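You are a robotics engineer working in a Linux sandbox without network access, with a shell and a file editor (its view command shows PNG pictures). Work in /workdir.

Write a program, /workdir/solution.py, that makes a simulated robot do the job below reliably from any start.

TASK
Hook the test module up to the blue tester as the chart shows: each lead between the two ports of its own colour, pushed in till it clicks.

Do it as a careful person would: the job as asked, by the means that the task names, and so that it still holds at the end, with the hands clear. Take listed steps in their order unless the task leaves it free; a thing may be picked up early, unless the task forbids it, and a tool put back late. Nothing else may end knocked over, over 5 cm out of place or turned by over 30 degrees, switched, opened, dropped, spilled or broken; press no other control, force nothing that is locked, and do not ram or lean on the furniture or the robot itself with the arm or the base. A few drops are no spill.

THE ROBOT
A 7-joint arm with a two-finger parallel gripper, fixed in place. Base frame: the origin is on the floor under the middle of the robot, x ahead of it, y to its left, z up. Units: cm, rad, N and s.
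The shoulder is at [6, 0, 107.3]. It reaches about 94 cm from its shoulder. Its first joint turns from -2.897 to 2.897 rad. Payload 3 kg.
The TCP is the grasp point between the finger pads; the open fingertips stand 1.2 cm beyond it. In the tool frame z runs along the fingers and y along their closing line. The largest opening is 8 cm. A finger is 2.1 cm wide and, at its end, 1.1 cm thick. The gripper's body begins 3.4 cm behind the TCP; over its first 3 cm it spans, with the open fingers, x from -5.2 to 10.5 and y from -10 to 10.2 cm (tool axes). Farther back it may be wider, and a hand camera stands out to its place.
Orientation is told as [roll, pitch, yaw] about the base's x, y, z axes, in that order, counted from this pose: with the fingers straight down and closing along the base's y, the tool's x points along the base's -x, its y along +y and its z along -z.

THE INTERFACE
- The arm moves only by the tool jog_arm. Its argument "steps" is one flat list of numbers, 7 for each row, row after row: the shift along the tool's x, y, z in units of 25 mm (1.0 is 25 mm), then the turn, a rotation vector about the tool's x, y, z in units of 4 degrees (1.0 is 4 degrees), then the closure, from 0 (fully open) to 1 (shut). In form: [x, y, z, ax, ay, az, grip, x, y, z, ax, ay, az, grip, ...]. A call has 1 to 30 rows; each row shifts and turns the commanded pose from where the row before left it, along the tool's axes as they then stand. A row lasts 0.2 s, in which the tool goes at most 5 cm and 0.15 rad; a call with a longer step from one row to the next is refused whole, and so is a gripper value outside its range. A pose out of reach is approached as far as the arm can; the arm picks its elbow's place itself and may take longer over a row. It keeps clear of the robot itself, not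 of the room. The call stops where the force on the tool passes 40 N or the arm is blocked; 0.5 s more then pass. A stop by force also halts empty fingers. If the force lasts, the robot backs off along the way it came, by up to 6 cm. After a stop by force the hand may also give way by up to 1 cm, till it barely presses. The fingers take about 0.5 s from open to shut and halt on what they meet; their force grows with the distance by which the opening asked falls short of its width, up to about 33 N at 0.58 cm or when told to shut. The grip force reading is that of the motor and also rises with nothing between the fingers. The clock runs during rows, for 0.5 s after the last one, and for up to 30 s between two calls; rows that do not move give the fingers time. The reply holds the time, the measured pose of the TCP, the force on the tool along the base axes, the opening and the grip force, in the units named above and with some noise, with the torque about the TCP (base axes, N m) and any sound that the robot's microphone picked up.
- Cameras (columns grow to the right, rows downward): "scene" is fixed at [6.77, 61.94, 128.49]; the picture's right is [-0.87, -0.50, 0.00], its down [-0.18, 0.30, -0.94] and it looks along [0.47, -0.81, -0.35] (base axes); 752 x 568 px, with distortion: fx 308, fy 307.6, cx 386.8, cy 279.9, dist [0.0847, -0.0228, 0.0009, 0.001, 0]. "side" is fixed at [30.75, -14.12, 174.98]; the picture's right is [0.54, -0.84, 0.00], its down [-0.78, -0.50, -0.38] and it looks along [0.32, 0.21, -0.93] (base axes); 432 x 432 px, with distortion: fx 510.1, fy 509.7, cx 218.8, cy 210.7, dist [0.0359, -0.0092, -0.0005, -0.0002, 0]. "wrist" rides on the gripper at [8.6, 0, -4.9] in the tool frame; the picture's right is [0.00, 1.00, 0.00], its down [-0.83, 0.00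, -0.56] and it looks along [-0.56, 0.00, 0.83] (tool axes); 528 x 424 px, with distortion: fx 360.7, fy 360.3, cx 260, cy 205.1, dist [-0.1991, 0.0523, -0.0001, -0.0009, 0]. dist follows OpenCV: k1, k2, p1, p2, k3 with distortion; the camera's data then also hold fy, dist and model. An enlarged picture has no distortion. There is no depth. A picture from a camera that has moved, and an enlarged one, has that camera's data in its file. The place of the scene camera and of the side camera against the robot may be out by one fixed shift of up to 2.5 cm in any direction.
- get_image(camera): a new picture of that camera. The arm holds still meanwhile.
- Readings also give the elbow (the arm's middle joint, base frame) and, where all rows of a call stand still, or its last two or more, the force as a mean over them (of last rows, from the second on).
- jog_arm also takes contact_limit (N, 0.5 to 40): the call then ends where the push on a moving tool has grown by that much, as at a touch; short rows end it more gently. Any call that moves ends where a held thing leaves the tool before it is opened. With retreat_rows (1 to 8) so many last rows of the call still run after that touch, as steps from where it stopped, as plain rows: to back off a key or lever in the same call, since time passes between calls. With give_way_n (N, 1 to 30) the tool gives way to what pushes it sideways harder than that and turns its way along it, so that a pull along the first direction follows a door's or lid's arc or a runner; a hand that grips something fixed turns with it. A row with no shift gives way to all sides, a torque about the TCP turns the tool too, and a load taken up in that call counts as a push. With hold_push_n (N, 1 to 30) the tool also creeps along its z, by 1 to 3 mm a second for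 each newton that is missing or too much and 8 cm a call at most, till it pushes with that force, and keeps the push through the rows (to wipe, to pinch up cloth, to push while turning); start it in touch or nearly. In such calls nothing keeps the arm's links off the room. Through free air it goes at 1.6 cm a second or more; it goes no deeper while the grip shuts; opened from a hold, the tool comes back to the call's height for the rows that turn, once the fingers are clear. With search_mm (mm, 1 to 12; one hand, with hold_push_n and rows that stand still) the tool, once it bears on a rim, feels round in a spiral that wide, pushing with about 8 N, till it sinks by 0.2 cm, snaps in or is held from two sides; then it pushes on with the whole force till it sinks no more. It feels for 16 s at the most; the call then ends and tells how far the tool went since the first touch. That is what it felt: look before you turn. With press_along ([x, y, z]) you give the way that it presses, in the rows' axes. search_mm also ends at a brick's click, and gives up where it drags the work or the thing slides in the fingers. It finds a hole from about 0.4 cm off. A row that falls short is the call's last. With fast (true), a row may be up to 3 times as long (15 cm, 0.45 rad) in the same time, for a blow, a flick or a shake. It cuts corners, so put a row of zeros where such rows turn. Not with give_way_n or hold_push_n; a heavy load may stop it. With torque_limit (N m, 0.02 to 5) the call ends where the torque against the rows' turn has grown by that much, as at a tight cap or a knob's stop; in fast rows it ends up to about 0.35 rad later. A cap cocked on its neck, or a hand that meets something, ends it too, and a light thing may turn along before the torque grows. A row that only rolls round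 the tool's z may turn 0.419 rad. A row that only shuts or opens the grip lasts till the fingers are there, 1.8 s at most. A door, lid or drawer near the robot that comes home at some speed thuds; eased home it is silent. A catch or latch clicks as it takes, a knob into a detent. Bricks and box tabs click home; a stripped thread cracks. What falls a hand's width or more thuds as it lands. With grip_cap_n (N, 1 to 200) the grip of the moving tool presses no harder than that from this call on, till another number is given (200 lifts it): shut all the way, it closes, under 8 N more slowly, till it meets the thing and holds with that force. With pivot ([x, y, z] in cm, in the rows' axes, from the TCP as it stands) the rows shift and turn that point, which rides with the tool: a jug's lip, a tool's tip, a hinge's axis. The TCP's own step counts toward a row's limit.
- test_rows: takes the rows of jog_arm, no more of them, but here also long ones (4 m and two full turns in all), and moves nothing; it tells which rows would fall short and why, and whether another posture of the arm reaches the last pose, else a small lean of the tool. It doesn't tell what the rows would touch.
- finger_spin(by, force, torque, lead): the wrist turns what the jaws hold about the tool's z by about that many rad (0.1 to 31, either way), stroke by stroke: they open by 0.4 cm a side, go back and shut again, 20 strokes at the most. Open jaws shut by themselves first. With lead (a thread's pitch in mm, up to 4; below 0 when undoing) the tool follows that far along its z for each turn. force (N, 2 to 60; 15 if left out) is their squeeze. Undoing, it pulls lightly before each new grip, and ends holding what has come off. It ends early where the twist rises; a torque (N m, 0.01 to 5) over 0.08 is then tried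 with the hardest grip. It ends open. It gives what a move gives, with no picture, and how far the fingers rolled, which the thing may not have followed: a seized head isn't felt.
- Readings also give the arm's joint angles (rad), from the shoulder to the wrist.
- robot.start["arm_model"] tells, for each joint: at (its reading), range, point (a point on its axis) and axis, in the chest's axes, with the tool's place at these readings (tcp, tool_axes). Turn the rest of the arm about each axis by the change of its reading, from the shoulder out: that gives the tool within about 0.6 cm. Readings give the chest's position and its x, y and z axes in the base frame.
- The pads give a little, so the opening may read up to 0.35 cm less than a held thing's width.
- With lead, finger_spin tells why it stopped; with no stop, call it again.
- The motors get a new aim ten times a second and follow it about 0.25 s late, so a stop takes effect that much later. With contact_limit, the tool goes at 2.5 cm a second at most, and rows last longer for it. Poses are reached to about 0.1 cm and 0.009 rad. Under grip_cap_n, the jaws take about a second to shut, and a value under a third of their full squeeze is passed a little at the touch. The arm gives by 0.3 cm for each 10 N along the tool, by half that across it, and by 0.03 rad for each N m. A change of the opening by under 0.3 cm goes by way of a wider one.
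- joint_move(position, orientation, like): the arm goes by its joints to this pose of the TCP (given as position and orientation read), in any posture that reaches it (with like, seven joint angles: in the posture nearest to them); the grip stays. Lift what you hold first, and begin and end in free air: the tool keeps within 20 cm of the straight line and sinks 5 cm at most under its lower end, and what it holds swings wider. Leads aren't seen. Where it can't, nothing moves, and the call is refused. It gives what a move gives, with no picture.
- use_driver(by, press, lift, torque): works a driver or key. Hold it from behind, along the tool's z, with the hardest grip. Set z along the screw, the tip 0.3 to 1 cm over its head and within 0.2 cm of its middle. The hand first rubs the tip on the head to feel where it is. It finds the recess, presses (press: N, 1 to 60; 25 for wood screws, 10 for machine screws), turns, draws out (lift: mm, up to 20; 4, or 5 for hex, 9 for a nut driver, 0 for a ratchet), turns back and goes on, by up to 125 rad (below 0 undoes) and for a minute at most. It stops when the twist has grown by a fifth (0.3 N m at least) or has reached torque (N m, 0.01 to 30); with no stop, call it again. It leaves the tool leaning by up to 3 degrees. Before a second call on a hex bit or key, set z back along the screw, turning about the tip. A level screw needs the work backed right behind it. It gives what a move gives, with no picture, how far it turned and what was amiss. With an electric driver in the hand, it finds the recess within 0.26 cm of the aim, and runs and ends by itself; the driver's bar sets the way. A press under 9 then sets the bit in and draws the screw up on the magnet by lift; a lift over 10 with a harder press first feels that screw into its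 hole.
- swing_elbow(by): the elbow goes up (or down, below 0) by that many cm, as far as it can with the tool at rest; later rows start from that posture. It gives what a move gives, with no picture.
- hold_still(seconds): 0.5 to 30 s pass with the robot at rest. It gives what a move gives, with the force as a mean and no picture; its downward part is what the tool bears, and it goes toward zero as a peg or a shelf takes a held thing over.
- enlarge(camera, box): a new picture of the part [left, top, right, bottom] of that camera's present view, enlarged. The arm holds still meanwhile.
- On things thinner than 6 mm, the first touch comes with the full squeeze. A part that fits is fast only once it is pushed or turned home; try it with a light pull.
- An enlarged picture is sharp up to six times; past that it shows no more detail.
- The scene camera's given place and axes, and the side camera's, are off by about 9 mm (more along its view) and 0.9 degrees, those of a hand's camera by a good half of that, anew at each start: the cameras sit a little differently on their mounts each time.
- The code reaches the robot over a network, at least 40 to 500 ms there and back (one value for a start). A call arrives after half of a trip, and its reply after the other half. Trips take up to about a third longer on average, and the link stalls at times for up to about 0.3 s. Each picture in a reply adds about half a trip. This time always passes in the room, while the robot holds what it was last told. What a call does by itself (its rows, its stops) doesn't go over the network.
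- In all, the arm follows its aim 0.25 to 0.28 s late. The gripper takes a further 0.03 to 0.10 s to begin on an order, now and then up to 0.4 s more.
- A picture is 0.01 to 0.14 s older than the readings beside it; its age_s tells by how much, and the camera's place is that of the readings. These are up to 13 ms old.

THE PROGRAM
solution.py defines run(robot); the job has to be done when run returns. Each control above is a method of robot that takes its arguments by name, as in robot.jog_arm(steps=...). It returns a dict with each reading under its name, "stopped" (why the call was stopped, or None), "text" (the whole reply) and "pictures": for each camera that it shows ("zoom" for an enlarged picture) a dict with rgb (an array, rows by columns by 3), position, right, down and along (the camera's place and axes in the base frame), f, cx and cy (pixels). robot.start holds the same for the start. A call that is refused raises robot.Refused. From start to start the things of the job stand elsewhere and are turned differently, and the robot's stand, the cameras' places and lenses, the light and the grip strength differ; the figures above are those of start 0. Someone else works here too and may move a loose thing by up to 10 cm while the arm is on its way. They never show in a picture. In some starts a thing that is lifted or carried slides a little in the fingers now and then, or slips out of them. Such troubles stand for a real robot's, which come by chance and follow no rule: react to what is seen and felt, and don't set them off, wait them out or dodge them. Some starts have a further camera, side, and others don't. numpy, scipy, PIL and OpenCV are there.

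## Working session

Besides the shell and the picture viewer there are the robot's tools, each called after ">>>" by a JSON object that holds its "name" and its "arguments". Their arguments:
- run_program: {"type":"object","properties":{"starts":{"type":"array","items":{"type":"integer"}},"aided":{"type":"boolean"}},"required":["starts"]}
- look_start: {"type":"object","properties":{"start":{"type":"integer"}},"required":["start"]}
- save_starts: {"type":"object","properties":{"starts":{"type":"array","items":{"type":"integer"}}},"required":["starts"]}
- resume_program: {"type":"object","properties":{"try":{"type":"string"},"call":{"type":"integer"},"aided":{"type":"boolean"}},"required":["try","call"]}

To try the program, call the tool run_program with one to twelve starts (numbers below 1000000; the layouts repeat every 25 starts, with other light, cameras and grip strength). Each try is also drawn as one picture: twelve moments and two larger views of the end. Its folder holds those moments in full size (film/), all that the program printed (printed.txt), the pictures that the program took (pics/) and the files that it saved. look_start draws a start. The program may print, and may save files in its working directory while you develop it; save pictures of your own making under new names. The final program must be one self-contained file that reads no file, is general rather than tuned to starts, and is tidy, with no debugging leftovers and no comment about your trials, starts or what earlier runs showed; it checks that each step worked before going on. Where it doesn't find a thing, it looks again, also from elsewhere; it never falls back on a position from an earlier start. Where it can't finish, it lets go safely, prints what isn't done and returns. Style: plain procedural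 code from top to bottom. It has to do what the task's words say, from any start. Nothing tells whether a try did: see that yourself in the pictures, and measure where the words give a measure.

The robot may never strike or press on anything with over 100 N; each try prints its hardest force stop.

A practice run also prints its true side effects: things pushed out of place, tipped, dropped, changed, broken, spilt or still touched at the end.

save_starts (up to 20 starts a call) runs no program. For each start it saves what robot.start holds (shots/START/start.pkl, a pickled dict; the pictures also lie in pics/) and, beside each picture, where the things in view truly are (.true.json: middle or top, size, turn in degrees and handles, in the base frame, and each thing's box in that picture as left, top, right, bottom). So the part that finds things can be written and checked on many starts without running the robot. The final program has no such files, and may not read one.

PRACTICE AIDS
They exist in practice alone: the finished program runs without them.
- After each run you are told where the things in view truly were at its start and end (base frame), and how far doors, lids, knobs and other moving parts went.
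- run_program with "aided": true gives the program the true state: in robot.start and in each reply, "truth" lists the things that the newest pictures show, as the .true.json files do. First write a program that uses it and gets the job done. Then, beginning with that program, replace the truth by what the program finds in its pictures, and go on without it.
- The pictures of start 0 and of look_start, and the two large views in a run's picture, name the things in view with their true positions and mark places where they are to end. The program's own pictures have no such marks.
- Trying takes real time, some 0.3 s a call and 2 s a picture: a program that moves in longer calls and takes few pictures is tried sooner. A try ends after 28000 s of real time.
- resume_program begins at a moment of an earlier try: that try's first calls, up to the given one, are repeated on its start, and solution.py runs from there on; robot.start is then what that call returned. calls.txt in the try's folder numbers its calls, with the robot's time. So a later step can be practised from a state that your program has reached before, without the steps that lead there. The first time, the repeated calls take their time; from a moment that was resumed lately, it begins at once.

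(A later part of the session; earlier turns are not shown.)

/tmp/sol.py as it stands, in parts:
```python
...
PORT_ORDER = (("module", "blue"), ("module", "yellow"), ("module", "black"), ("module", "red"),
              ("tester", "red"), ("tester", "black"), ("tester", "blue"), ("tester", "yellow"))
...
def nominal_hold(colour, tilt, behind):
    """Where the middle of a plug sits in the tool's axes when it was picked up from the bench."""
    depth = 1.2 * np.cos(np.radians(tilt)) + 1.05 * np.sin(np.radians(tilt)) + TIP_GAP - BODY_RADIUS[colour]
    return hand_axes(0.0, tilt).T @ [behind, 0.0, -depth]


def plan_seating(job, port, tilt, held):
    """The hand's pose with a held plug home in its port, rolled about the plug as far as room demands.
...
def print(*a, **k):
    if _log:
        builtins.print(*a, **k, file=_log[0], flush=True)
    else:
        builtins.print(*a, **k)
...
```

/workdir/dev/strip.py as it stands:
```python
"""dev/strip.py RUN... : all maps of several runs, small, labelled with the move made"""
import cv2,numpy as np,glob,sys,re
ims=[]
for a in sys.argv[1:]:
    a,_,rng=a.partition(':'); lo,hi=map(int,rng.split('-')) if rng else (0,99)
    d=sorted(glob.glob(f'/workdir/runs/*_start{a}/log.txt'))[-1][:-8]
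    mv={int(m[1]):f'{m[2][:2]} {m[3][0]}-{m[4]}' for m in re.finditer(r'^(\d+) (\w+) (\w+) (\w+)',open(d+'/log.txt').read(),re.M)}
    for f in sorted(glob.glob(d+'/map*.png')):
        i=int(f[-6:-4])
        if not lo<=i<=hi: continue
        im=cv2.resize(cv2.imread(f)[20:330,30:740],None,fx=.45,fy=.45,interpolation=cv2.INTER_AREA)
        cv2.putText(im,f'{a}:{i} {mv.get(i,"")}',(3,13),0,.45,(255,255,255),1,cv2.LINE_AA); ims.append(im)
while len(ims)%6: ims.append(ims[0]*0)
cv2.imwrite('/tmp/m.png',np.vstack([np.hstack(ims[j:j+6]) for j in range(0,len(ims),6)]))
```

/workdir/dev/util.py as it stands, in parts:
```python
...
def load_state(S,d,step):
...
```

View /tmp/m.png

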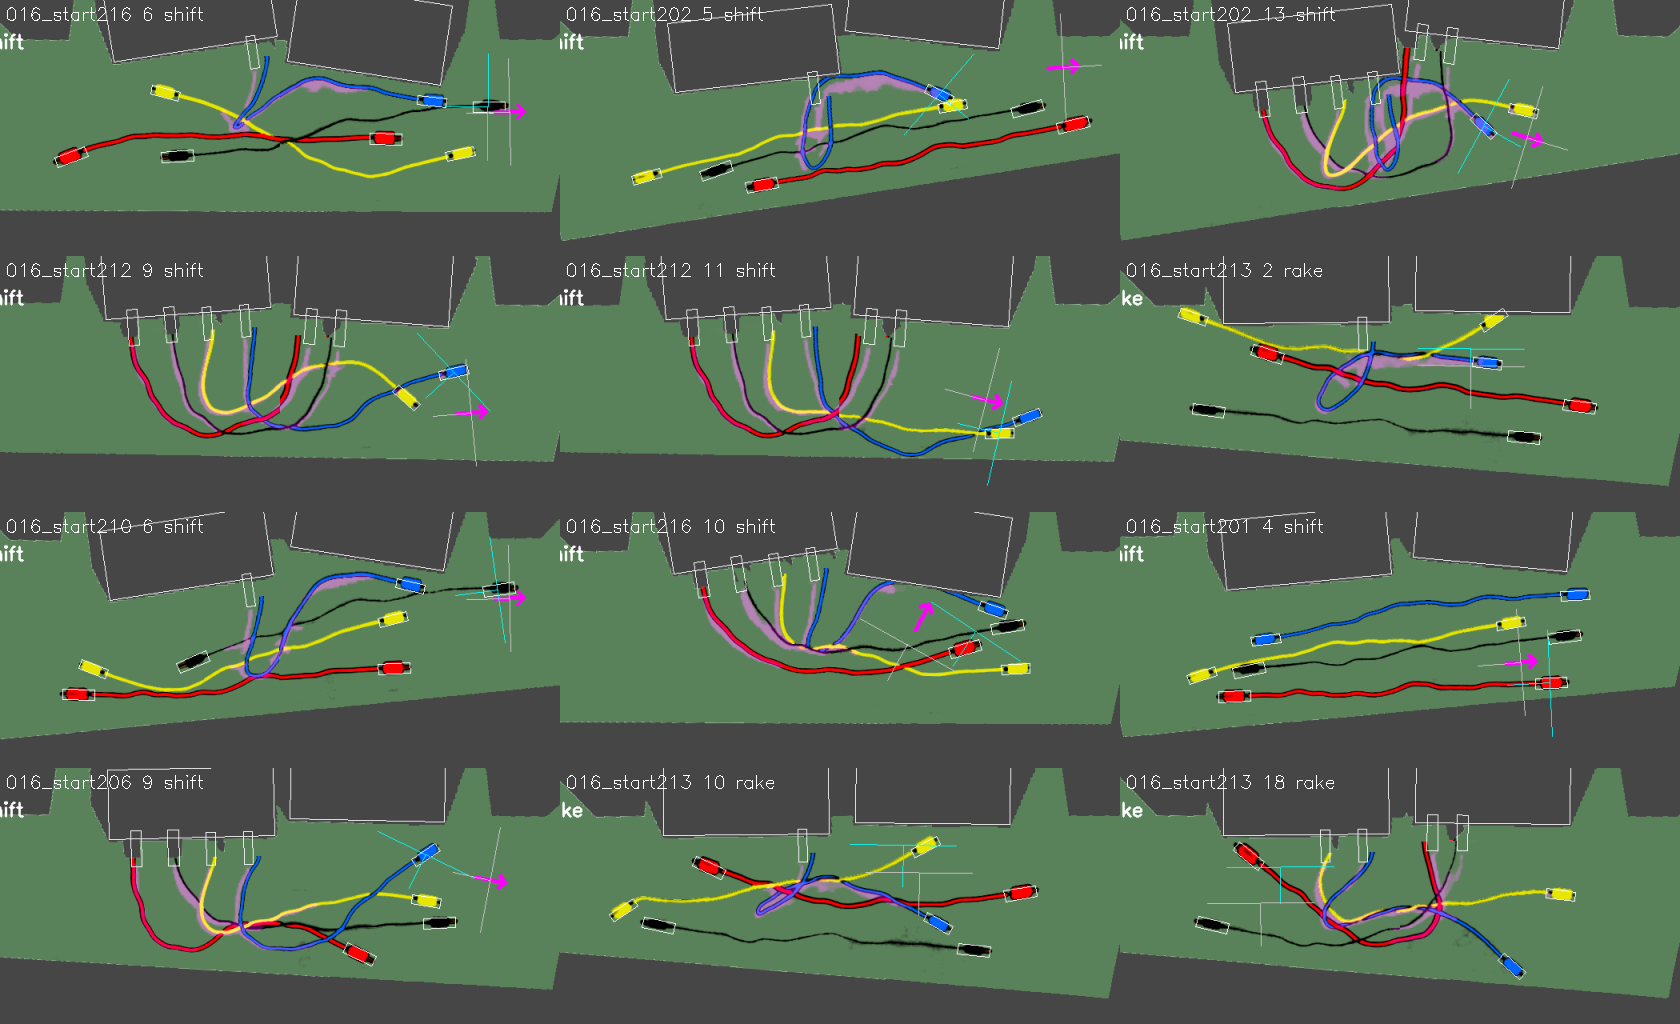

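```bash
cd /workdir; cat > /tmp/t1.py <<'E'
import sys; sys.path.insert(0,'dev'); sys.path.insert(0,'/tmp')
from util import *; import sol as S; from sol import *
for d in sorted(glob.glob('runs/016_start*')):
    job=load_state(S,d,0)
    job.seated={p for p in PORT_ORDER[:4]}
    out=[]
    for port in PORT_ORDER[4:6]:
        s=plan_seating(job,port,30.0,nominal_hold(port[1],30.0,0.8)); out.append((s.lean,round(s.room,2))); job.seated.add(port)
    print(d,out)
E
python /tmp/t1.py
```

```text
runs/016_start201 [(12, 0.85), (0, 0.9)]
runs/016_start202 [(27, 0.76), (15, 0.9)]
runs/016_start204 [(0, 0.9), (0, 0.9)]
runs/016_start206 [(12, 0.9), (0, 0.9)]
runs/016_start210 [(18, 0.9), (0, 0.9)]
runs/016_start211 [(0, 0.9), (0, 0.9)]
runs/016_start212 [(0, 0.9), (0, 0.9)]
runs/016_start213 [(0, 0.9), (0, 0.9)]
runs/016_start215 [(0, 0.9), (0, 0.9)]
runs/016_start216 [(0, 0.9), (0, 0.9)]
runs/016_start219 [(12, 0.73), (0, 0.9)]
runs/016_start224 [(0, 0.9), (0, 0.9)]
```

>>> {"name": "run_program", "arguments": {"starts": [306,313,316,302,312,300,303,305,307,308,309,314]}}

```text
start 306: the program ran to its end; ended at 1090 s after 629 calls; force stops 1, the hardest at 40 N; side effects: none; picture: runs/019_start306/film.png
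truly, at the start (base frame, cm): red lead middle [31.1, 55.8, 74.4]; red plug middle [13.5, 79.8, 75.0], turned -134.0 degrees; red plug middle [48.5, 31.7, 75.0], turned -136.0 degrees; black lead middle [38.7, 47.4, 74.6]; black plug middle [16.8, 66.9, 75.0], turned -166.0 degrees; black plug middle [60.2, 27.4, 75.0], turned -147.0 degrees; yellow lead middle [41.1, 53.8, 74.3]; yellow plug middle [21.0, 75.4, 74.8], turned 45.0 degrees; yellow plug middle [61.4, 32.4, 74.8], turned 45.0 degrees; blue lead middle [45.8, 57.1, 74.3]; blue plug middle [24.5, 77.5, 74.8], turned 48.0 degrees; blue plug middle [67.1, 36.7, 74.8], turned 48.0 degrees
truly, at the end (base frame, cm): red lead middle [32.0, 56.2, 76.5]; red plug middle [27.9, 75.9, 78.8], turned -41.0 degrees; red plug middle [54.3, 57.3, 78.8], turned -47.0 degrees; black lead middle [37.1, 51.6, 76.1]; black plug middle [33.3, 71.3, 78.7], turned 9.0 degrees; black plug middle [58.4, 53.5, 78.8], turned -131.0 degrees; yellow lead middle [47.3, 46.1, 75.7]; yellow plug middle [38.4, 66.6, 78.8], turned 36.0 degrees; yellow plug middle [70.5, 41.9, 78.8], turned -123.0 degrees; blue lead middle [45.1, 43.8, 75.9]; blue plug middle [43.8, 62.1, 78.8], turned -41.0 degrees; blue plug middle [62.3, 49.5, 78.8], turned -43.0 degrees; test module middle [41.1, 75.2, 78.4], turned -40.0 degrees; blue tester middle [68.6, 56.3, 80.5], turned -43.0 degrees
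All done 1088.9 24

start 313: the program ran to its end; ended at 916 s after 486 calls; force stops 0; side effects: none; picture: runs/019_start313/film.png
truly, at the start (base frame, cm): red lead middle [32.2, 39.7, 74.4]; red plug middle [13.3, 62.6, 75.0], turned -60.0 degrees; red plug middle [52.4, 17.8, 75.0], turned -145.0 degrees; black lead middle [19.7, 41.1, 74.4]; black plug middle [-1.4, 62.2, 75.0], turned -141.0 degrees; black plug middle [40.8, 20.1, 75.0], turned -140.0 degrees; yellow lead middle [26.2, 54.6, 74.4]; yellow plug middle [7.9, 77.2, 74.8], turned 33.0 degrees; yellow plug middle [50.2, 40.7, 74.9], turned -1.0 degrees; blue lead middle [26.8, 50.9, 74.4]; blue plug middle [2.9, 68.1, 74.8], turned 55.0 degrees; blue plug middle [50.5, 33.6, 74.8], turned 49.0 degrees
truly, at the end (base frame, cm): red lead middle [19.8, 47.9, 76.2]; red plug middle [14.4, 68.4, 78.8], turned 46.0 degrees; red plug middle [42.0, 48.2, 78.8], turned -135.0 degrees; black lead middle [24.4, 43.8, 76.2]; black plug middle [19.8, 63.9, 78.8], turned 45.0 degrees; black plug middle [46.2, 44.6, 78.8], turned -50.0 degrees; yellow lead middle [35.1, 39.6, 75.9]; yellow plug middle [24.9, 59.2, 78.8], turned -40.0 degrees; yellow plug middle [58.7, 33.3, 78.8], turned -42.0 degrees; blue lead middle [30.9, 45.1, 75.8]; blue plug middle [30.4, 54.8, 78.8], turned 141.0 degrees; blue plug middle [50.3, 40.6, 78.8], turned -40.0 degrees; blue tester middle [56.3, 47.7, 80.5], turned -41.0 degrees; wiring chart middle [58.6, 73.5, 87.3], turned -45.0 degrees; test module middle [27.6, 67.9, 78.4], turned -40.0 degrees
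All done 915.3 17

start 316: the program ran to its end; ended at 1005 s after 551 calls; force stops 0; side effects: none; picture: runs/019_start316/film.png
truly, at the start (base frame, cm): red lead middle [55.2, 11.9, 74.7]; red plug middle [57.3, 41.7, 75.0], turned 177.0 degrees; red plug middle [54.9, -17.9, 75.0], turned 0.0 degrees; black lead middle [56.3, -7.3, 74.7]; black plug middle [51.4, 21.9, 75.0], turned 175.0 degrees; black plug middle [60.8, -36.5, 75.0], turned 166.0 degrees; yellow lead middle [54.3, -3.6, 74.4]; yellow plug middle [69.3, 20.6, 74.9], turned -119.0 degrees; yellow plug middle [52.1, -31.1, 74.8], turned 18.0 degrees; blue lead middle [63.4, 2.0, 74.3]; blue plug middle [64.6, 31.4, 74.8], turned 2.0 degrees; blue plug middle [62.3, -27.5, 74.8], turned 4.0 degrees
truly, at the end (base frame, cm): red lead middle [53.7, 13.9, 76.3]; red plug middle [68.4, 28.8, 78.8], turned 98.0 degrees; red plug middle [67.4, -1.6, 78.8], turned 82.0 degrees; black lead middle [53.7, 8.0, 76.4]; black plug middle [69.5, 21.9, 78.8], turned -22.0 degrees; black plug middle [66.6, -7.2, 78.8], turned 79.0 degrees; yellow lead middle [56.8, -1.9, 75.6]; yellow plug middle [70.3, 14.9, 78.8], turned 97.0 degrees; yellow plug middle [63.8, -23.7, 78.8], turned -173.0 degrees; blue lead middle [53.6, -1.1, 76.4]; blue plug middle [71.3, 8.0, 78.7], turned -80.0 degrees; blue plug middle [65.4, -12.6, 78.7], turned -102.0 degrees; test module middle [78.0, 19.7, 78.4], turned -81.0 degrees; wiring chart middle [99.9, 1.2, 87.3], turned -85.0 degrees; blue tester middle [74.7, -14.0, 80.5], turned -99.0 degrees
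All done 1004.5 19

start 302: the program ran to its end; ended at 800 s after 448 calls; force stops 0; side effects: none; picture: runs/019_start302/film.png
truly, at the start (base frame, cm): red lead middle [56.7, 1.4, 74.4]; red plug middle [55.6, 31.2, 75.0], turned 177.0 degrees; red plug middle [57.8, -28.4, 75.0], turned 178.0 degrees; black lead middle [62.4, 8.9, 74.4]; black plug middle [62.9, 38.7, 75.0], turned 174.0 degrees; black plug middle [61.9, -20.9, 75.0], turned 174.0 degrees; yellow lead middle [65.9, 19.3, 74.3]; yellow plug middle [67.2, 48.7, 74.8], turned 0.0 degrees; yellow plug middle [64.6, -10.2, 74.8], turned -1.0 degrees; blue lead middle [67.5, 12.1, 74.3]; blue plug middle [68.2, 41.5, 74.8], turned 1.0 degrees; blue plug middle [66.7, -17.4, 74.8], turned 1.0 degrees
truly, at the end (base frame, cm): red lead middle [62.7, 24.5, 76.7]; red plug middle [73.8, 39.5, 78.8], turned -92.0 degrees; red plug middle [79.7, 8.4, 78.8], turned -107.0 degrees; black lead middle [61.7, 17.9, 76.3]; black plug middle [73.4, 32.5, 78.8], turned 2.0 degrees; black plug middle [78.2, 3.0, 78.8], turned -107.0 degrees; yellow lead middle [61.1, 7.9, 75.9]; yellow plug middle [72.7, 25.5, 78.8], turned 6.0 degrees; yellow plug middle [73.3, -13.1, 78.8], turned -108.0 degrees; blue lead middle [60.4, 5.8, 75.9]; blue plug middle [72.5, 18.5, 78.8], turned 87.0 degrees; blue plug middle [76.3, -2.3, 78.8], turned 84.0 degrees; test module middle [81.2, 28.7, 78.4], turned -92.0 degrees; blue tester middle [85.3, -4.8, 80.5], turned -105.0 degrees; wiring chart middle [110.4, 16.6, 87.3], turned -88.0 degrees
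All done 798.9 15

start 312: the program ran to its end; ended at 875 s after 535 calls; force stops 0; side effects: none; picture: runs/019_start312/film.png
truly, at the start (base frame, cm): red lead middle [31.4, 55.0, 74.4]; red plug middle [11.9, 77.4, 75.0], turned -145.0 degrees; red plug middle [51.0, 32.5, 75.0], turned -143.0 degrees; black lead middle [36.7, 42.3, 74.4]; black plug middle [14.3, 62.0, 75.0], turned -137.0 degrees; black plug middle [59.1, 22.6, 75.0], turned -136.0 degrees; yellow lead middle [37.3, 57.5, 74.4]; yellow plug middle [17.0, 78.9, 74.8], turned 47.0 degrees; yellow plug middle [55.0, 34.3, 74.9], turned -64.0 degrees; blue lead middle [42.5, 49.9, 74.3]; blue plug middle [21.0, 70.0, 74.8], turned 49.0 degrees; blue plug middle [64.1, 30.0, 74.8], turned 43.0 degrees
truly, at the end (base frame, cm): red lead middle [31.7, 56.9, 76.2]; red plug middle [29.5, 78.4, 78.8], turned 59.0 degrees; red plug middle [53.3, 54.4, 78.8], turned -107.0 degrees; black lead middle [35.9, 52.5, 76.4]; black plug middle [34.7, 73.7, 78.8], turned 17.0 degrees; black plug middle [57.1, 50.3, 78.8], turned -124.0 degrees; yellow lead middle [46.1, 45.7, 76.1]; yellow plug middle [39.6, 68.7, 78.8], turned 95.0 degrees; yellow plug middle [68.0, 37.5, 78.9], turned 7.0 degrees; blue lead middle [42.1, 45.1, 75.7]; blue plug middle [44.8, 64.0, 78.8], turned -38.0 degrees; blue plug middle [60.6, 45.9, 78.8], turned -168.0 degrees; test module middle [42.7, 77.2, 78.4], turned -43.0 degrees; blue tester middle [67.5, 52.0, 80.5], turned -48.0 degrees; wiring chart middle [71.5, 76.9, 87.3], turned -47.0 degrees
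All done 873.9 16

start 300: the program ran to its end; ended at 902 s after 530 calls; force stops 0; side effects: none; picture: runs/019_start300/film.png
truly, at the start (base frame, cm): red lead middle [48.0, -0.1, 74.4]; red plug middle [45.2, 29.6, 75.0], turned -180.0 degrees; red plug middle [50.9, -29.7, 75.0], turned -178.0 degrees; black lead middle [50.9, 8.0, 74.4]; black plug middle [49.7, 37.8, 75.0], turned 177.0 degrees; black plug middle [52.2, -21.8, 75.0], turned 178.0 degrees; yellow lead middle [57.3, 5.9, 74.3]; yellow plug middle [57.3, 35.4, 74.8], turned 2.0 degrees; yellow plug middle [57.4, -23.6, 74.8], turned 2.0 degrees; blue lead middle [64.4, 13.6, 74.3]; blue plug middle [64.8, 43.0, 74.8], turned 1.0 degrees; blue plug middle [64.1, -15.9, 74.8], turned 1.0 degrees
truly, at the end (base frame, cm): red lead middle [55.6, 17.1, 76.3]; red plug middle [68.6, 33.6, 78.8], turned -9.0 degrees; red plug middle [70.5, 0.7, 78.8], turned 144.0 degrees; black lead middle [55.8, 10.1, 76.2]; black plug middle [69.7, 26.7, 78.8], turned 35.0 degrees; black plug middle [69.6, -4.9, 78.8], turned 172.0 degrees; yellow lead middle [57.2, -0.5, 76.5]; yellow plug middle [70.6, 19.8, 78.7], turned 13.0 degrees; yellow plug middle [66.8, -21.4, 78.8], turned 58.0 degrees; blue lead middle [55.8, 0.0, 75.9]; blue plug middle [71.8, 12.9, 78.8], turned -75.0 degrees; blue plug middle [68.5, -10.4, 78.8], turned -99.0 degrees; blue tester middle [77.7, -11.8, 80.5], turned -99.0 degrees; wiring chart middle [101.1, 4.7, 87.3], turned -88.0 degrees; test module middle [78.2, 24.6, 78.4], turned -80.0 degrees
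All done 901.6 18

start 303: the program ran to its end; ended at 935 s after 538 calls; force stops 0; side effects: none; picture: runs/019_start303/film.png
truly, at the start (base frame, cm): red lead middle [43.3, -15.6, 74.4]; red plug middle [63.9, 5.9, 75.0], turned 131.0 degrees; red plug middle [22.7, -37.2, 75.0], turned 133.0 degrees; black lead middle [37.3, -25.4, 74.4]; black plug middle [58.9, -4.9, 75.0], turned 128.0 degrees; black plug middle [15.8, -46.1, 75.0], turned 129.0 degrees; yellow lead middle [37.5, -35.2, 74.4]; yellow plug middle [60.3, -17.0, 74.9], turned -147.0 degrees; yellow plug middle [15.9, -55.3, 74.8], turned -47.0 degrees; blue lead middle [47.9, -25.7, 74.4]; blue plug middle [67.4, -3.8, 74.8], turned -37.0 degrees; blue plug middle [30.8, -49.3, 74.8], turned -23.0 degrees; blue tester middle [43.7, -51.0, 80.5], turned -137.0 degrees; test module middle [68.1, -28.3, 78.4], turned -142.0 degrees
truly, at the end (base frame, cm): red lead middle [50.0, -15.7, 76.3]; red plug middle [71.3, -15.5, 78.8], turned -50.0 degrees; red plug middle [45.8, -36.8, 78.8], turned -140.0 degrees; black lead middle [44.6, -20.3, 76.1]; black plug middle [65.8, -19.8, 78.8], turned -49.0 degrees; black plug middle [41.7, -40.6, 78.8], turned -131.0 degrees; yellow lead middle [37.7, -30.1, 75.8]; yellow plug middle [60.2, -24.0, 78.7], turned -49.0 degrees; yellow plug middle [29.2, -51.9, 78.8], turned -14.0 degrees; blue lead middle [35.1, -27.4, 75.9]; blue plug middle [54.7, -28.3, 78.7], turned -58.0 degrees; blue plug middle [37.5, -44.2, 78.8], turned 87.0 degrees; blue tester middle [43.7, -51.0, 80.5], turned -137.0 degrees; wiring chart middle [68.6, -62.1, 87.3], turned -141.0 degrees; test module middle [68.1, -28.3, 78.4],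 turned -142.0 degrees
All done 934.4 18

start 305: the program ran to its end; ended at 1326 s after 629 calls; force stops 1, the hardest at 40 N; side effects: none; picture: runs/019_start305/film.png
truly, at the start (base frame, cm): red lead middle [17.1, 39.5, 74.4]; red plug middle [-4.4, 60.1, 75.0], turned -139.0 degrees; red plug middle [38.6, 18.9, 75.0], turned -137.0 degrees; black lead middle [25.3, 36.5, 74.4]; black plug middle [4.3, 57.6, 75.0], turned -141.0 degrees; black plug middle [46.4, 15.4, 75.0], turned -140.0 degrees; yellow lead middle [27.0, 51.3, 74.3]; yellow plug middle [3.3, 68.7, 74.8], turned 53.0 degrees; yellow plug middle [50.9, 34.1, 74.8], turned 53.0 degrees; blue lead middle [42.0, 43.1, 74.3]; blue plug middle [19.6, 62.2, 74.8], turned 47.0 degrees; blue plug middle [66.1, 26.2, 74.8], turned 60.0 degrees; test module middle [26.7, 67.6, 78.4], turned -44.0 degrees; blue tester middle [54.8, 47.4, 80.5], turned -43.0 degrees
truly, at the end (base frame, cm): red lead middle [17.9, 49.0, 76.4]; red plug middle [13.6, 69.2, 78.8], turned 60.0 degrees; red plug middle [40.4, 48.5, 78.8], turned -48.0 degrees; black lead middle [23.2, 44.0, 76.1]; black plug middle [18.6, 64.3, 78.8], turned 5.0 degrees; black plug middle [44.6, 44.8, 78.8], turned -118.0 degrees; yellow lead middle [32.9, 38.6, 75.8]; yellow plug middle [23.4, 59.3, 78.8], turned 44.0 degrees; yellow plug middle [56.5, 33.0, 78.8], turned -95.0 degrees; blue lead middle [32.2, 35.1, 76.3]; blue plug middle [28.4, 54.3, 78.7], turned -42.0 degrees; blue plug middle [48.5, 40.7, 78.8], turned -43.0 degrees; blue tester middle [54.8, 47.4, 80.5], turned -43.0 degrees; wiring chart middle [64.7, 70.2, 87.3], turned -48.0 degrees; test module middle [26.7, 67.6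, 78.4], turned -44.0 degrees
All done 1325.0 23

start 307: the program ran to its end; ended at 754 s after 375 calls; force stops 0; side effects: none; picture: runs/019_start307/film.png
truly, at the start (base frame, cm): red lead middle [25.2, 34.0, 74.4]; red plug middle [4.8, 55.6, 75.0], turned -142.0 degrees; red plug middle [45.7, 12.3, 75.0], turned -140.0 degrees; black lead middle [21.9, 41.7, 74.4]; black plug middle [1.9, 63.8, 75.0], turned -143.0 degrees; black plug middle [42.0, 19.7, 75.0], turned -143.0 degrees; yellow lead middle [30.5, 38.4, 74.3]; yellow plug middle [12.7, 61.9, 74.8], turned 39.0 degrees; yellow plug middle [48.5, 15.0, 74.8], turned 39.0 degrees; blue lead middle [38.3, 42.8, 74.3]; blue plug middle [20.2, 66.1, 74.8], turned 40.0 degrees; blue plug middle [56.4, 19.5, 74.8], turned 40.0 degrees
truly, at the end (base frame, cm): red lead middle [19.0, 51.7, 76.3]; red plug middle [18.0, 74.1, 78.8], turned 47.0 degrees; red plug middle [39.4, 47.9, 78.8], turned 167.0 degrees; black lead middle [23.6, 47.3, 76.1]; black plug middle [23.2, 69.4, 78.8], turned 77.0 degrees; black plug middle [43.5, 44.1, 78.8], turned -93.0 degrees; yellow lead middle [34.3, 40.8, 76.6]; yellow plug middle [28.2, 64.4, 78.7], turned 51.0 degrees; yellow plug middle [55.7, 32.5, 78.8], turned -14.0 degrees; blue lead middle [31.7, 38.8, 75.8]; blue plug middle [33.4, 59.8, 78.7], turned -38.0 degrees; blue plug middle [47.5, 40.1, 78.8], turned 145.0 degrees; test module middle [31.1, 73.0, 78.4], turned -42.0 degrees; blue tester middle [53.8, 47.0, 80.5], turned -42.0 degrees; wiring chart middle [62.5, 71.2, 87.3], turned -40.0 degrees
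All done 751.4 11

start 308: the program ran to its end; ended at 733 s after 415 calls; force stops 1, the hardest at 40 N; side effects: none; picture: runs/019_start308/film.png
truly, at the start (base frame, cm): red lead middle [23.7, 53.3, 74.5]; red plug middle [2.6, 74.2, 75.0], turned 162.0 degrees; red plug middle [42.6, 30.8, 75.0], turned -164.0 degrees; black lead middle [38.3, 36.6, 74.7]; black plug middle [30.2, 65.1, 75.0], turned -77.0 degrees; black plug middle [52.6, 11.2, 75.0], turned -144.0 degrees; yellow lead middle [38.6, 40.3, 74.3]; yellow plug middle [19.1, 62.4, 74.8], turned 45.0 degrees; yellow plug middle [58.1, 18.3, 74.8], turned 44.0 degrees; blue lead middle [48.3, 41.5, 74.3]; blue plug middle [26.6, 61.4, 74.8], turned 63.0 degrees; blue plug middle [70.1, 21.5, 74.8], turned 51.0 degrees
truly, at the end (base frame, cm): red lead middle [27.3, 51.7, 76.1]; red plug middle [26.4, 73.8, 78.8], turned 47.0 degrees; red plug middle [47.7, 47.8, 78.8], turned -109.0 degrees; black lead middle [31.7, 47.1, 76.3]; black plug middle [31.4, 68.9, 78.8], turned 81.0 degrees; black plug middle [51.9, 44.1, 78.8], turned 150.0 degrees; yellow lead middle [42.3, 40.5, 76.7]; yellow plug middle [36.2, 63.8, 78.7], turned 46.0 degrees; yellow plug middle [64.0, 32.4, 78.8], turned -33.0 degrees; blue lead middle [39.0, 38.8, 75.8]; blue plug middle [41.3, 59.0, 78.8], turned -42.0 degrees; blue plug middle [55.7, 39.9, 78.8], turned -55.0 degrees; test module middle [39.5, 72.2, 78.4], turned -44.0 degrees; wiring chart middle [67.0, 72.6, 87.3], turned -41.0 degrees; blue tester middle [62.0, 46.8, 80.5], turned -43.0 degrees
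All done 731.3 13

start 309: the program ran to its end; ended at 676 s after 409 calls; force stops 0; side effects: none; picture: runs/019_start309/film.png
truly, at the start (base frame, cm): red lead middle [29.4, 33.4, 74.4]; red plug middle [8.3, 54.4, 75.0], turned -140.0 degrees; red plug middle [50.5, 12.3, 75.0], turned -139.0 degrees; black lead middle [36.2, 34.9, 74.4]; black plug middle [14.4, 55.2, 75.0], turned -138.0 degrees; black plug middle [58.1, 14.7, 75.0], turned -138.0 degrees; yellow lead middle [30.8, 52.3, 74.3]; yellow plug middle [7.5, 70.2, 74.8], turned 55.0 degrees; yellow plug middle [54.9, 35.5, 74.8], turned 58.0 degrees; blue lead middle [41.9, 45.9, 74.4]; blue plug middle [25.2, 70.1, 74.8], turned 38.0 degrees; blue plug middle [59.5, 22.5, 74.8], turned 42.0 degrees; blue tester middle [61.4, 47.1, 80.5], turned -45.0 degrees
truly, at the end (base frame, cm): red lead middle [26.9, 53.1, 76.3]; red plug middle [27.2, 75.0, 78.8], turned 82.0 degrees; red plug middle [47.1, 48.7, 78.8], turned -162.0 degrees; black lead middle [31.4, 48.0, 76.1]; black plug middle [32.0, 69.8, 78.8], turned 38.0 degrees; black plug middle [51.0, 44.7, 78.8], turned -175.0 degrees; yellow lead middle [41.6, 41.4, 75.8]; yellow plug middle [36.5, 64.5, 78.8], turned 34.0 degrees; yellow plug middle [62.7, 32.6, 78.8], turned -52.0 degrees; blue lead middle [38.5, 39.1, 76.0]; blue plug middle [41.1, 59.2, 78.7], turned -44.0 degrees; blue plug middle [54.8, 40.5, 78.8], turned -45.0 degrees; blue tester middle [61.4, 47.1, 80.5], turned -45.0 degrees; wiring chart middle [69.6, 71.9, 87.3], turned -49.0 degrees; test module middle [40.2, 72.6, 78.4], turned -48.0 degrees
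All done 676.0 13

start 314: the program ran to its end; ended at 920 s after 515 calls; force stops 0; side effects: none; picture: runs/019_start314/film.png
truly, at the start (base frame, cm): red lead middle [51.3, 9.7, 74.6]; red plug middle [49.8, 39.4, 75.0], turned 172.0 degrees; red plug middle [52.7, -20.1, 75.0], turned 4.0 degrees; black lead middle [50.5, -2.7, 74.6]; black plug middle [48.5, 26.9, 75.0], turned 175.0 degrees; black plug middle [51.8, -32.3, 75.0], turned 159.0 degrees; yellow lead middle [65.7, 21.5, 74.3]; yellow plug middle [68.9, 50.8, 74.8], turned -2.0 degrees; yellow plug middle [64.3, -7.9, 74.8], turned 2.0 degrees; blue lead middle [67.1, 0.7, 74.4]; blue plug middle [65.1, 30.1, 74.9], turned -83.0 degrees; blue plug middle [68.5, -28.8, 74.8], turned 4.0 degrees
truly, at the end (base frame, cm): red lead middle [57.1, 22.2, 76.3]; red plug middle [72.2, 39.3, 78.8], turned -83.0 degrees; red plug middle [69.5, 6.9, 78.8], turned -135.0 degrees; black lead middle [57.3, 17.8, 76.3]; black plug middle [73.0, 32.4, 78.8], turned -19.0 degrees; black plug middle [69.1, 1.3, 78.8], turned 109.0 degrees; yellow lead middle [60.0, 5.9, 75.7]; yellow plug middle [73.5, 25.4, 78.7], turned -1.0 degrees; yellow plug middle [68.2, -15.5, 78.8], turned -170.0 degrees; blue lead middle [56.9, 7.1, 75.9]; blue plug middle [74.4, 18.5, 78.7], turned -80.0 degrees; blue plug middle [68.6, -4.3, 78.7], turned -94.0 degrees; blue tester middle [77.9, -4.7, 80.5], turned -92.0 degrees; test module middle [81.3, 29.9, 78.4], turned -83.0 degrees; wiring chart middle [103.8, 17.6, 87.3], turned -94.0 degrees
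All done 919.7 17
```

```bash
cd /workdir; cp dev/p1.py dev/p1_run019.py; cp dev/p2.py dev/p2_run019.py; cp dev/p3.py dev/p3_run019.py; cp solution.py dev/solution_run019.py; for s in 306 305 308; do echo == $s; grep -n -B8 -A5 'STOP' runs/019_start$s/log.txt | cut -c1-260; done; echo; grep -c . runs/019_*/log.txt; grep -H 'ESCAPE\|SHORT\|EMPTY\|failed at\|carry again\|search ' runs/019_*/log.txt | cut -c1-260
```

```text
== 306
10-  rake down [-0.12 -0.03 -0.01] False 14 [-2. -2. -0.]
11-  rake end [ 0.    0.04 -0.01] False [-0.1, -0.2, 0.0]
12-   sh m-blue 0.0+6.3   ra m-blue 0.5+3.3   sh m-yellow 1.5+2.7
13-2 rake module blue t 130.1 8 / 8
14-  rake down [-0.07  0.03  0.08] False 31 [-3. -3. -0.]
15-  rake end [ 0.09 -0.01  0.1 ] False [0.1, 0.1, 0.0]
16-   sh m-blue 0.0+3.9   sh m-yellow 1.5+2.8   ra m-blue 2.5+2.8
17-3 shift module blue t 164.0 8 / 8
18:  STOP stopped in row 1: the force on the tool passed its limit at 40 N (the readings are from after the stop); the commanded pose is now the measured one [28.71 70.02 75.43] [ 1.272  0.937 -0.019  1.585 -0.143  0.332  0.339]
19-  grip 0.47 [ 0.03  0.03 -0.02] F[0.0, -1.1, 1.9] c3.9 lead8 turn -60 tilt 17.0 op 7.2 cov False
20-  carry h0.0 True None 0.32 F[-0.3, -0.8, -0.6] q[ 0.6  0.7  0.6  2.  -0.3  0.4 -0.9]
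21-   pl m-blue 0.0+2.5   sh m-black 1.5+1.1
22-4 plug_in module blue t 209.1 8 / 8
23-  look q0.88 d[-0.   -0.05 -0.01] h-1.1 r-0.1
== 305
== 308
54-  look q0.90 d[ 0.11  0.09 -0.  ] h-0.5 r-0.1
55-  look q0.92 d[ 0.21  0.1  -0.03] h-0.6 r-3.0
56-  grip 1.92 [0.13 0.03 0.02] F[-0.4, 0.6, 0.2] c0.0 body1 turn 0 tilt 30.0 op 3.8 cov False
57-  carry h0.0 True None 1.92 F[0.1, 0.3, -0.4] q[ 0.7  0.5  0.1  2.3 -0.1 -0.2 -0. ]
58-  push False 0.76:5 0.69:6 0.62:11 0.60:11 0.51:15 0.12:12 snaps 1
59-   pl t-blue 0.0+0.3
60-9 plug_in tester blue t 541.1 2 / 2
61-  look q0.97 d[-0.02  0.06 -0.01] h-1.4 r-0.1
62:  STOP stopped in row 2: the force on the tool passed its limit at 40 N (the readings are from after the stop); the commanded pose is now the measured one [70.18 22.01 81.49] [ 0.483  0.702 -0.12   1.798 -0.705  0.55   1.836]
63-   pl t-blue 2.0+2.8   sh t-blue 2.0+0.1
64-10 shift tester blue t 564.2 2 / 2
65-  look q1.00 d[-0.04  0.08 -0.01] h-0.5 r-0.0
66-  look q1.00 d[ 0.06  0.09 -0.09] h-0.5 r-2.4
67-  grip 1.57 [ 0.04 -0.07  0.04] F[0.4, -0.9, 0.7] c0.1 body0 turn 0 tilt 4.0 op 3.5 cov False

runs/019_start300/log.txt:113
runs/019_start302/log.txt:98
runs/019_start303/log.txt:109
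runs/019_start305/log.txt:138
runs/019_start306/log.txt:130
runs/019_start307/log.txt:77
runs/019_start308/log.txt:85
runs/019_start309/log.txt:85
runs/019_start312/log.txt:104
runs/019_start313/log.txt:105
runs/019_start314/log.txt:109
runs/019_start316/log.txt:120
runs/019_start306/log.txt:  push True 0.97:1 M[-0.01 -0.03 -0.01]  search [-0.05  0.13  0.03] op 1.56 snaps 1
runs/019_start308/log.txt:  push True 0.97:1 M[ 0.03  0.04 -0.1 ]  search [-0.13 -0.08 -0.01] op 1.55 snaps 1
runs/019_start313/log.txt:  SHORT [-7.1 -3.6 -0.1] 0.22 [ 2.862 -0.873 -0.688  2.602 -0.597  1.203  0.501]
runs/019_start316/log.txt:  push True 1.76:1 M[ 0.02 -0.02 -0.01]  search [-0.61 -0.05 -0.11] op 1.92 0.61:4 0.61:8 0.59:15 0.40:12 0.25:12 snaps 1
runs/019_start316/log.txt:  push False 0.68:4 0.62:7 0.58:11 0.48:13 0.40:16 0.37:18 0.32:20 M[-0.    0.23  0.06]  search [-0.07 -0.06  0.3 ] op 1.94 0.07:5 0.07:9 0.05:15 0.01:16 snaps 1
```

```bash
cd /workdir; grep -n -i 'force' runs/019_start305/calls.txt | head -5; head -c 1500 runs/019_start305/calls.txt; echo; ls runs/019_start305; cut -c1-200 runs/019_start305/log.txt | grep -v '^  look' | head -120
```

```text
1 2.6 s joint_move
2 4.1 s hold_still
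3 4.5 s get_image
4 6.4 s joint_move
5 7.9 s hold_still
6 8.3 s get_image
7 10.8 s joint_move
8 12.3 s hold_still
9 12.7 s get_image
10 15.5 s jog_arm
11 17.0 s hold_still
12 17.4 s get_image
13 21.3 s jog_arm
14 22.8 s hold_still
15 23.2 s get_image
16 26.1 s jog_arm
17 27.7 s hold_still
18 28.0 s get_image
19 30.2 s jog_arm
20 32.9 s joint_move
21 34.4 s hold_still
22 34.8 s get_image
23 38.0 s jog_arm
24 39.5 s hold_still
25 39.9 s get_image
26 43.9 s jog_arm
27 45.3 s hold_still
28 45.7 s get_image
29 49.0 s jog_arm
30 50.5 s hold_still
31 50.8 s get_image
32 54.0 s jog_arm
33 56.8 s joint_move
34 58.3 s hold_still
35 58.7 s get_image
36 62.2 s joint_move
37 63.7 s hold_still
38 64.0 s get_image
39 69.2 s jog_arm
40 71.0 s joint_move
41 72.4 s hold_still
42 72.8 s get_image
43 77.2 s joint_move
44 78.7 s hold_still
45 79.1 s get_image
46 82.9 s joint_move
47 84.4 s hold_still
48 84.8 s get_image
49 101.3 s joint_move
50 103.2 s jog_arm
51 104.7 s hold_still
52 105.1 s get_image
53 106.8 s jog_arm
54 108.2 s hold_still
55 108.6 s get_image
56 110.8 s jog_arm
57 111.9 s jog_arm
58 113.0 s jog_arm
59 114.2 s jog_arm
60 116.5 s jog_arm
61 117.6 s jog_arm
62 118.9 s jog_arm
63 124.8 s jog_arm
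64 127.8 s jog_arm
65 129.1 s jog_arm
66 130.3 s jog_arm
67 132.1 s jog_arm
68 133.4 s jog_arm
69 136.6 s joint_move
70 138.1 s hold_still
71 138.5 s get_image
72 141.4 s joint_move
73 142.9 s hold_still
74 143.3 s get_image
75 158.0 s joint_move
76 1
calls.txt
film
film.png
log.txt
map00.png
map01.png
map02.png
map03.png
map04.png
map05.png
map06.png
map07.png
map08.png
map09.png
map10.png
map11.png
map12.png
map13.png
map14.png
map15.png
map16.png
map17.png
map18.png
map19.png
map20.png
map21.png
map22.png
notes.pkl
pics
printed.txt
solution.py
state00.pkl.gz
state01.pkl.gz
state02.pkl.gz
state03.pkl.gz
state04.pkl.gz
state05.pkl.gz
state06.pkl.gz
state07.pkl.gz
state08.pkl.gz
state09.pkl.gz
state10.pkl.gz
state11.pkl.gz
state12.pkl.gz
state13.pkl.gz
state14.pkl.gz
state15.pkl.gz
state16.pkl.gz
state17.pkl.gz
state18.pkl.gz
state19.pkl.gz
state20.pkl.gz
state21.pkl.gz
state22.pkl.gz
DBG calib [13, 14] 0.13 [(array([22.2 , 62.95, 78.78]), np.float64(45.94)), (array([49.73, 41.94, 78.78]), np.float64(46.69))]
   sh m-blue 0.0+inf   ra m-blue 0.5+9.0   sh t-yellow 1.5+4.7   sh m-yellow 1.5+1.0   ra t-yellow 2.0+0.5
0 shift module yellow t 84.4 8 / 8
  grip 1.58 [-0.06  0.01 -0.02] F[-0.4, -0.8, -0.3] c0.2 body0 turn 15 tilt 4.0 op 4.1 cov False
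  carry h0.0 True None 1.58 F[0.1, 0.5, -0.5] q[ 1.7  0.9  0.   1.5  0.1  0.7 -0.9]
   sh m-blue 0.0+inf   ra m-blue 0.5+11.6   sh t-yellow 1.5+9.2   ra t-yellow 2.0+0.6
1 rake tester yellow t 142.9 8 / 8
  rake down [ 0.01 -0.01  0.18] True 14 [-6. -6. -0.]
  rake end [ 5.65 -0.1   0.27] True [-1.8, -0.6, 4.1]
   sh m-blue 0.0+10.1   ra m-blue 0.5+8.3   sh t-yellow 1.5+3.5   sh t-blue 3.0+0.8   sh m-yellow 3.5+0.4   ra t-blue 3.5+1.9
2 shift tester blue t 184.5 8 / 8
  grip 1.57 [-0.03 -0.04  0.06] F[0.0, -0.3, -0.7] c0.6 body0 turn 180 tilt 4.0 op 3.5 cov False
  carry h0.0 True None 1.56 F[1.0, 0.3, -0.6] q[ 0.3  0.5 -0.   2.1  0.2  0.5 -2. ]
   sh m-blue 0.0+6.0   ra m-blue 0.5+9.1   sh m-yellow 3.5+0.3
3 shift module yellow t 245.8 8 / 8
  grip 1.56 [-0.04  0.08  0.02] F[0.2, 0.0, -0.7] c0.1 body0 turn 0 tilt 4.0 op 3.5 cov False
  carry h0.0 True None 1.56 F[0.5, -0.4, 0.2] q[ 1.6  0.8  0.1  1.7  0.   0.6 -0.9]
   sh m-blue 0.0+5.9   ra m-blue 0.5+8.5   ra m-yellow 4.0+0.9
4 rake module yellow t 296.6 8 / 8
  rake down [0.14 0.05 0.19] False 5 [-2. -2.  0.]
  rake end [0.15 0.06 0.19] False [0.1, -0.1, 0.0]
   sh m-blue 0.0+6.0   ra m-blue 0.5+7.0   sh t-yellow 1.5+3.8   sh m-red 3.0+1.8   ra t-yellow 4.0+0.8
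5 rake tester yellow t 332.6 8 / 8
  rake down [-0.02 -0.23  0.08] False 23 [-4. -4. -0.]
  rake end [ 0.   -0.25 -0.01] False [0.1, 0.7, 0.3]
   sh m-blue 0.0+6.5   ra m-blue 0.5+3.0   sh t-yellow 1.5+1.1
6 shift tester yellow t 371.9 8 / 8
  grip 1.54 [-0.01 -0.01 -0.02] F[0.6, 0.0, -0.2] c0.1 body0 turn 0 tilt 4.0 op 3.5 cov False
  carry h0.0 True None 1.54 F[-0.7, 0.0, -0.3] q[ 0.8  0.3 -0.1  2.6 -0.1  0.3  1.7]
   sh m-blue 0.0+6.4   ra m-blue 0.5+2.5
7 rake module blue t 426.1 8 / 8
  rake down [ 0.01 -0.01  0.18] False 31 [-5. -5. -0.]
  rake end [-0.   -0.1   0.25] False [0.6, 1.1, 3.0]
   sh m-blue 0.0+3.7   ra m-blue 2.5+1.7
8 shift module blue t 465.2 8 / 8
  grip 0.33 [ 0.16 -0.06  0.04] F[-0.8, -0.4, 0.1] c3.7 lead16 turn -45 tilt 4.0 op 5.2 cov False
  carry h0.0 True None 0.33 F[-0.4, -0.4, -0.5] q[ 0.9  0.2  0.4  2.4 -0.   0.5 -1.3]
   pl m-blue 0.0+1.5   sh m-black 1.5+2.1
9 plug_in module blue t 516.2 8 / 8
  grip 1.54 [ 0.05 -0.08 -0.02] F[0.7, 0.5, -0.2] c1.6 body1 turn 0 tilt 20.0 op 3.5 cov False
  carry h0.0 True None 1.54 F[-0.1, 0.6, -0.9] q[ 1.8  0.5 -0.5  2.3  0.6  0.1  0. ]
  push False 0.80:4 0.68:7 0.62:7 0.55:11 0.33:7 snaps 1
   pl m-yellow 0.0+0.4
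10 plug_in module yellow t 585.3 7 / 7
  grip 1.56 [0.05 0.09 0.04] F[0.5, 0.0, 0.6] c0.3 body1 turn 0 tilt 20.0 op 2.6 cov False
  carry h0.0 True None 1.55 F[-0.1, 1.0, -0.8] q[ 1.9  0.6 -0.5  2.2  0.4  0.2  0.3]
  push False 0.74:3 0.65:6 0.51:9 0.35:7 0.15:8 snaps 1
   pl m-black 0.0+0.0
11 plug_in module black t 661.0 6 / 6
  grip 1.98 [-0.09  0.07  0.03] F[0.7, -0.1, 0.4] c0.0 body1 turn 0 tilt 20.0 op 3.8 cov False
  carry h0.0 True None 1.92 F[0.6, -0.2, -0.7] q[ 2.1  0.7 -0.6  2.1  0.5  0.3  0.4]
  push True 0.67:0 0.66:5 0.64:9 0.56:11 0.50:14 0.50:16 0.16:12 snaps 1
   ra t-black -2.5+inf   sh t-black -2.0+1.2   ra t-red -1.0+inf
12 shift tester black t 724.6 5 / 5
  grip 1.92 [-0.05  0.11  0.02] F[0.1, -0.4, 0.3] c0.5 body-1 turn 15 tilt 4.0 op 4.4 cov False
  carry h0.0 True None 1.92 F[-0.9, -0.8, -0.7] q[ 0.5  0.4  0.2  2.3 -0.3  0.3  0.5]
   sh t-red -3.9+0.4
13 shift tester red t 778.0 5 / 5
  grip 1.91 [-0.11  0.03  0.06] F[0.4, -0.7, -0.6] c0.2 body0 turn 0 tilt 4.0 op 3.8 cov False
  carry h0.0 True None 1.91 F[-0.1, 0.2, -0.7] q[ 0.5  0.2  0.   2.7 -0.3  0.2  1.4]
   pl m-red 0.0+0.0
14 plug_in module red t 826.6 5 / 5
  grip 1.92 [-0.06  0.04 -0.12] F[0.0, 0.6, 0.1] c0.0 body1 turn 0 tilt 20.0 op 3.8 cov False
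  carry h0.0 True None 1.92 F[-0.1, -0.1, 0.5] q[ 2.1  0.8 -0.6  1.9  0.4  0.4  0.5]
  push False 0.63:7 0.59:10 0.58:11 0.46:14 0.23:12 0.05:12 snaps 1
   ra t-red 0.5+inf   sh t-red 1.0+0.4
15 shift tester red t 894.3 4 / 4
  grip 1.91 [-0.08  0.01 -0.08] F[-0.3, 0.4, -0.3] c0.1 body0 turn 0 tilt 4.0 op 3.8 cov False
  carry h0.0 True None 1.91 F[0.4, 0.5, -0.4] q[ 0.7  0.4  0.1  2.4 -0.3  0.3  1. ]
   pl t-red 0.0+0.0
16 plug_in tester red t 944.2 4 / 4
  grip 2.04 [ 0.01  0.04 -0.13] F[0.0, -0.4, -1.2] c0.0 body1 turn 0 tilt 30.0 op 3.8 cov False
   pl t-red 2.0+1.1
17 plug_in tester red t 983.0 4 / 4
  grip 2.01 [ 0.03 -0.02  0.02] F[0.7, -0.6, 1.2] c1.1 body1 turn -16 tilt 30.0 op 4.5 cov False
  seating lean 9 room 0.83
  carry h0.0 True None 1.99 F[-1.1, 0.3, -0.4] q[ 0.8  0.5  0.1  2.4 -0.1 -0.3  0.2]
  push False 0.78:5 0.73:7 0.64:11 0.56:13 0.53:15 0.26:11 snaps 1
   pl t-black 0.0+1.1
18 plug_in tester black t 1045.4 3 / 3
  grip 1.95 [ 0.03  0.03 -0.01] F[0.7, -0.1, -0.9] c1.1 body1 turn -16 tilt 30.0 op 4.5 cov False
  carry h0.0 True None 1.92 F[-0.3, -0.3, -1.0] q[ 1.1  0.5 -0.3  2.4 -0.4 -0.3  0.5]
  push True 0.78:1 0.77:6 0.77:7 0.68:9 0.62:14 0.35:13 0.19:13 snaps 1
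   pl t-blue 0.0+0.0
19 plug_in tester blue t 1114.8 2 / 2
  grip 1.57 [-0.05  0.05 -0.08] F[-0.4, -0.7, -0.1] c0.0 body1 turn 0 tilt 30.0 op 3.5 cov False
  carry h0.0 True None 1.57 F[0.6, 0.0, 0.2] q[ 0.7  0.5 -0.   2.4 -0.2 -0.3  0.1]
  push False 0.68:6 0.55:9 0.39:7 0.34:7 0.09:10 snaps 1
   pl t-yellow 0.0+0.0
20 plug_in tester yellow t 1184.3 1 / 1
   pl t-yellow 2.0+1.1   sh t-yellow 2.0+0.2
21 shift tester yellow t 1213.2 1 / 1
  grip 1.52 [0.12 0.01 0.02] F[-0.6, 0.0, 0.5] c0.1 body0 turn 0 tilt 4.0 op 3.5 cov False
  carry h0.0 True None 1.52 F[-1.0, -0.6, 0.5] q[ 0.6  0.3 -0.1  2.6 -0.2  0.2  1.3]
   pl t-yellow 2.0+0.0
22 plug_in tester yellow t 1260.4 1 / 1
  grip 1.57 [ 0.07 -0.05 -0.01] F[-0.3, -0.9, -0.6] c0.0 body1 turn 0 tilt 30.0 op 3.5 cov False
  carry h0.0 True None 1.57 F[-0.1, 0.0, -0.3] q[ 0.2  0.5  0.3  2.4 -0.1 -0.2 -0.3]
  push False 0.69:3 0.55:5 0.51:8 0.31:8 0.09:9 snaps 1
  check m-red q1.00 out -0.11  check m-black q1.00 out -0.09  check m-yellow q1.00 out -0.03  check m-blue q1.00 out -0.07
  check t-red q1.00 out -0.00  check t-black q0.89 out -0.08  check t-yellow q1.00 out -0.00  check t-blue q1.00 out -0.14
All four leads are plugged in.
```

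```bash
cd /workdir; python dev/strip.py 308:8-11 306:2-5
```

```text
(no output)
```

View /tmp/m.png

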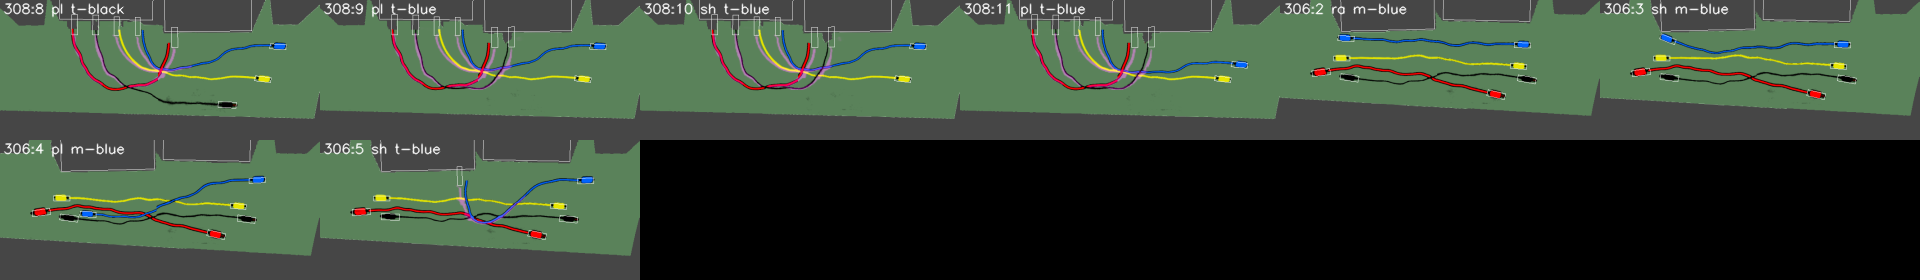

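```bash
cd /workdir; grep -n -A4 '^20 plug_in' runs/019_start305/log.txt | cut -c1-250; awk '$2>1180 && $2<1215' runs/019_start305/calls.txt; ls runs/019_start305/pics | tail -30 | head -16; grep -v ' s [a-z_]*$' runs/019_start30[568]/calls.txt | head
```

```text
120:20 plug_in tester yellow t 1184.3 1 / 1
121-  look q1.00 d[-0.13 -0.04 -0.01] h-0.1 r-0.2
122-  look q0.34 d[-0.1  -0.05 -0.03] h-0.0 r-1.8
123-   pl t-yellow 2.0+1.1   sh t-yellow 2.0+0.2
124-21 shift tester yellow t 1213.2 1 / 1
557 1182.8 s joint_move
558 1184.3 s hold_still
559 1184.7 s get_image
560 1191.0 s joint_move
561 1193.0 s jog_arm
562 1194.5 s hold_still
563 1194.9 s get_image
564 1196.5 s jog_arm
565 1198.1 s hold_still
566 1198.5 s get_image
567 1200.8 s jog_arm
568 1202.3 s jog_arm
569 1206.4 s joint_move
570 1207.8 s hold_still
571 1208.3 s get_image
572 1211.7 s joint_move
573 1213.2 s hold_still
574 1213.6 s get_image
609_wrist.json
609_wrist.png
613_wrist.json
613_wrist.png
617_wrist.json
617_wrist.png
620_wrist.json
620_wrist.png
625_wrist.json
625_wrist.png
628_wrist.json
628_wrist.png
632_wrist.json
632_wrist.png
635_wrist.json
635_wrist.png
```

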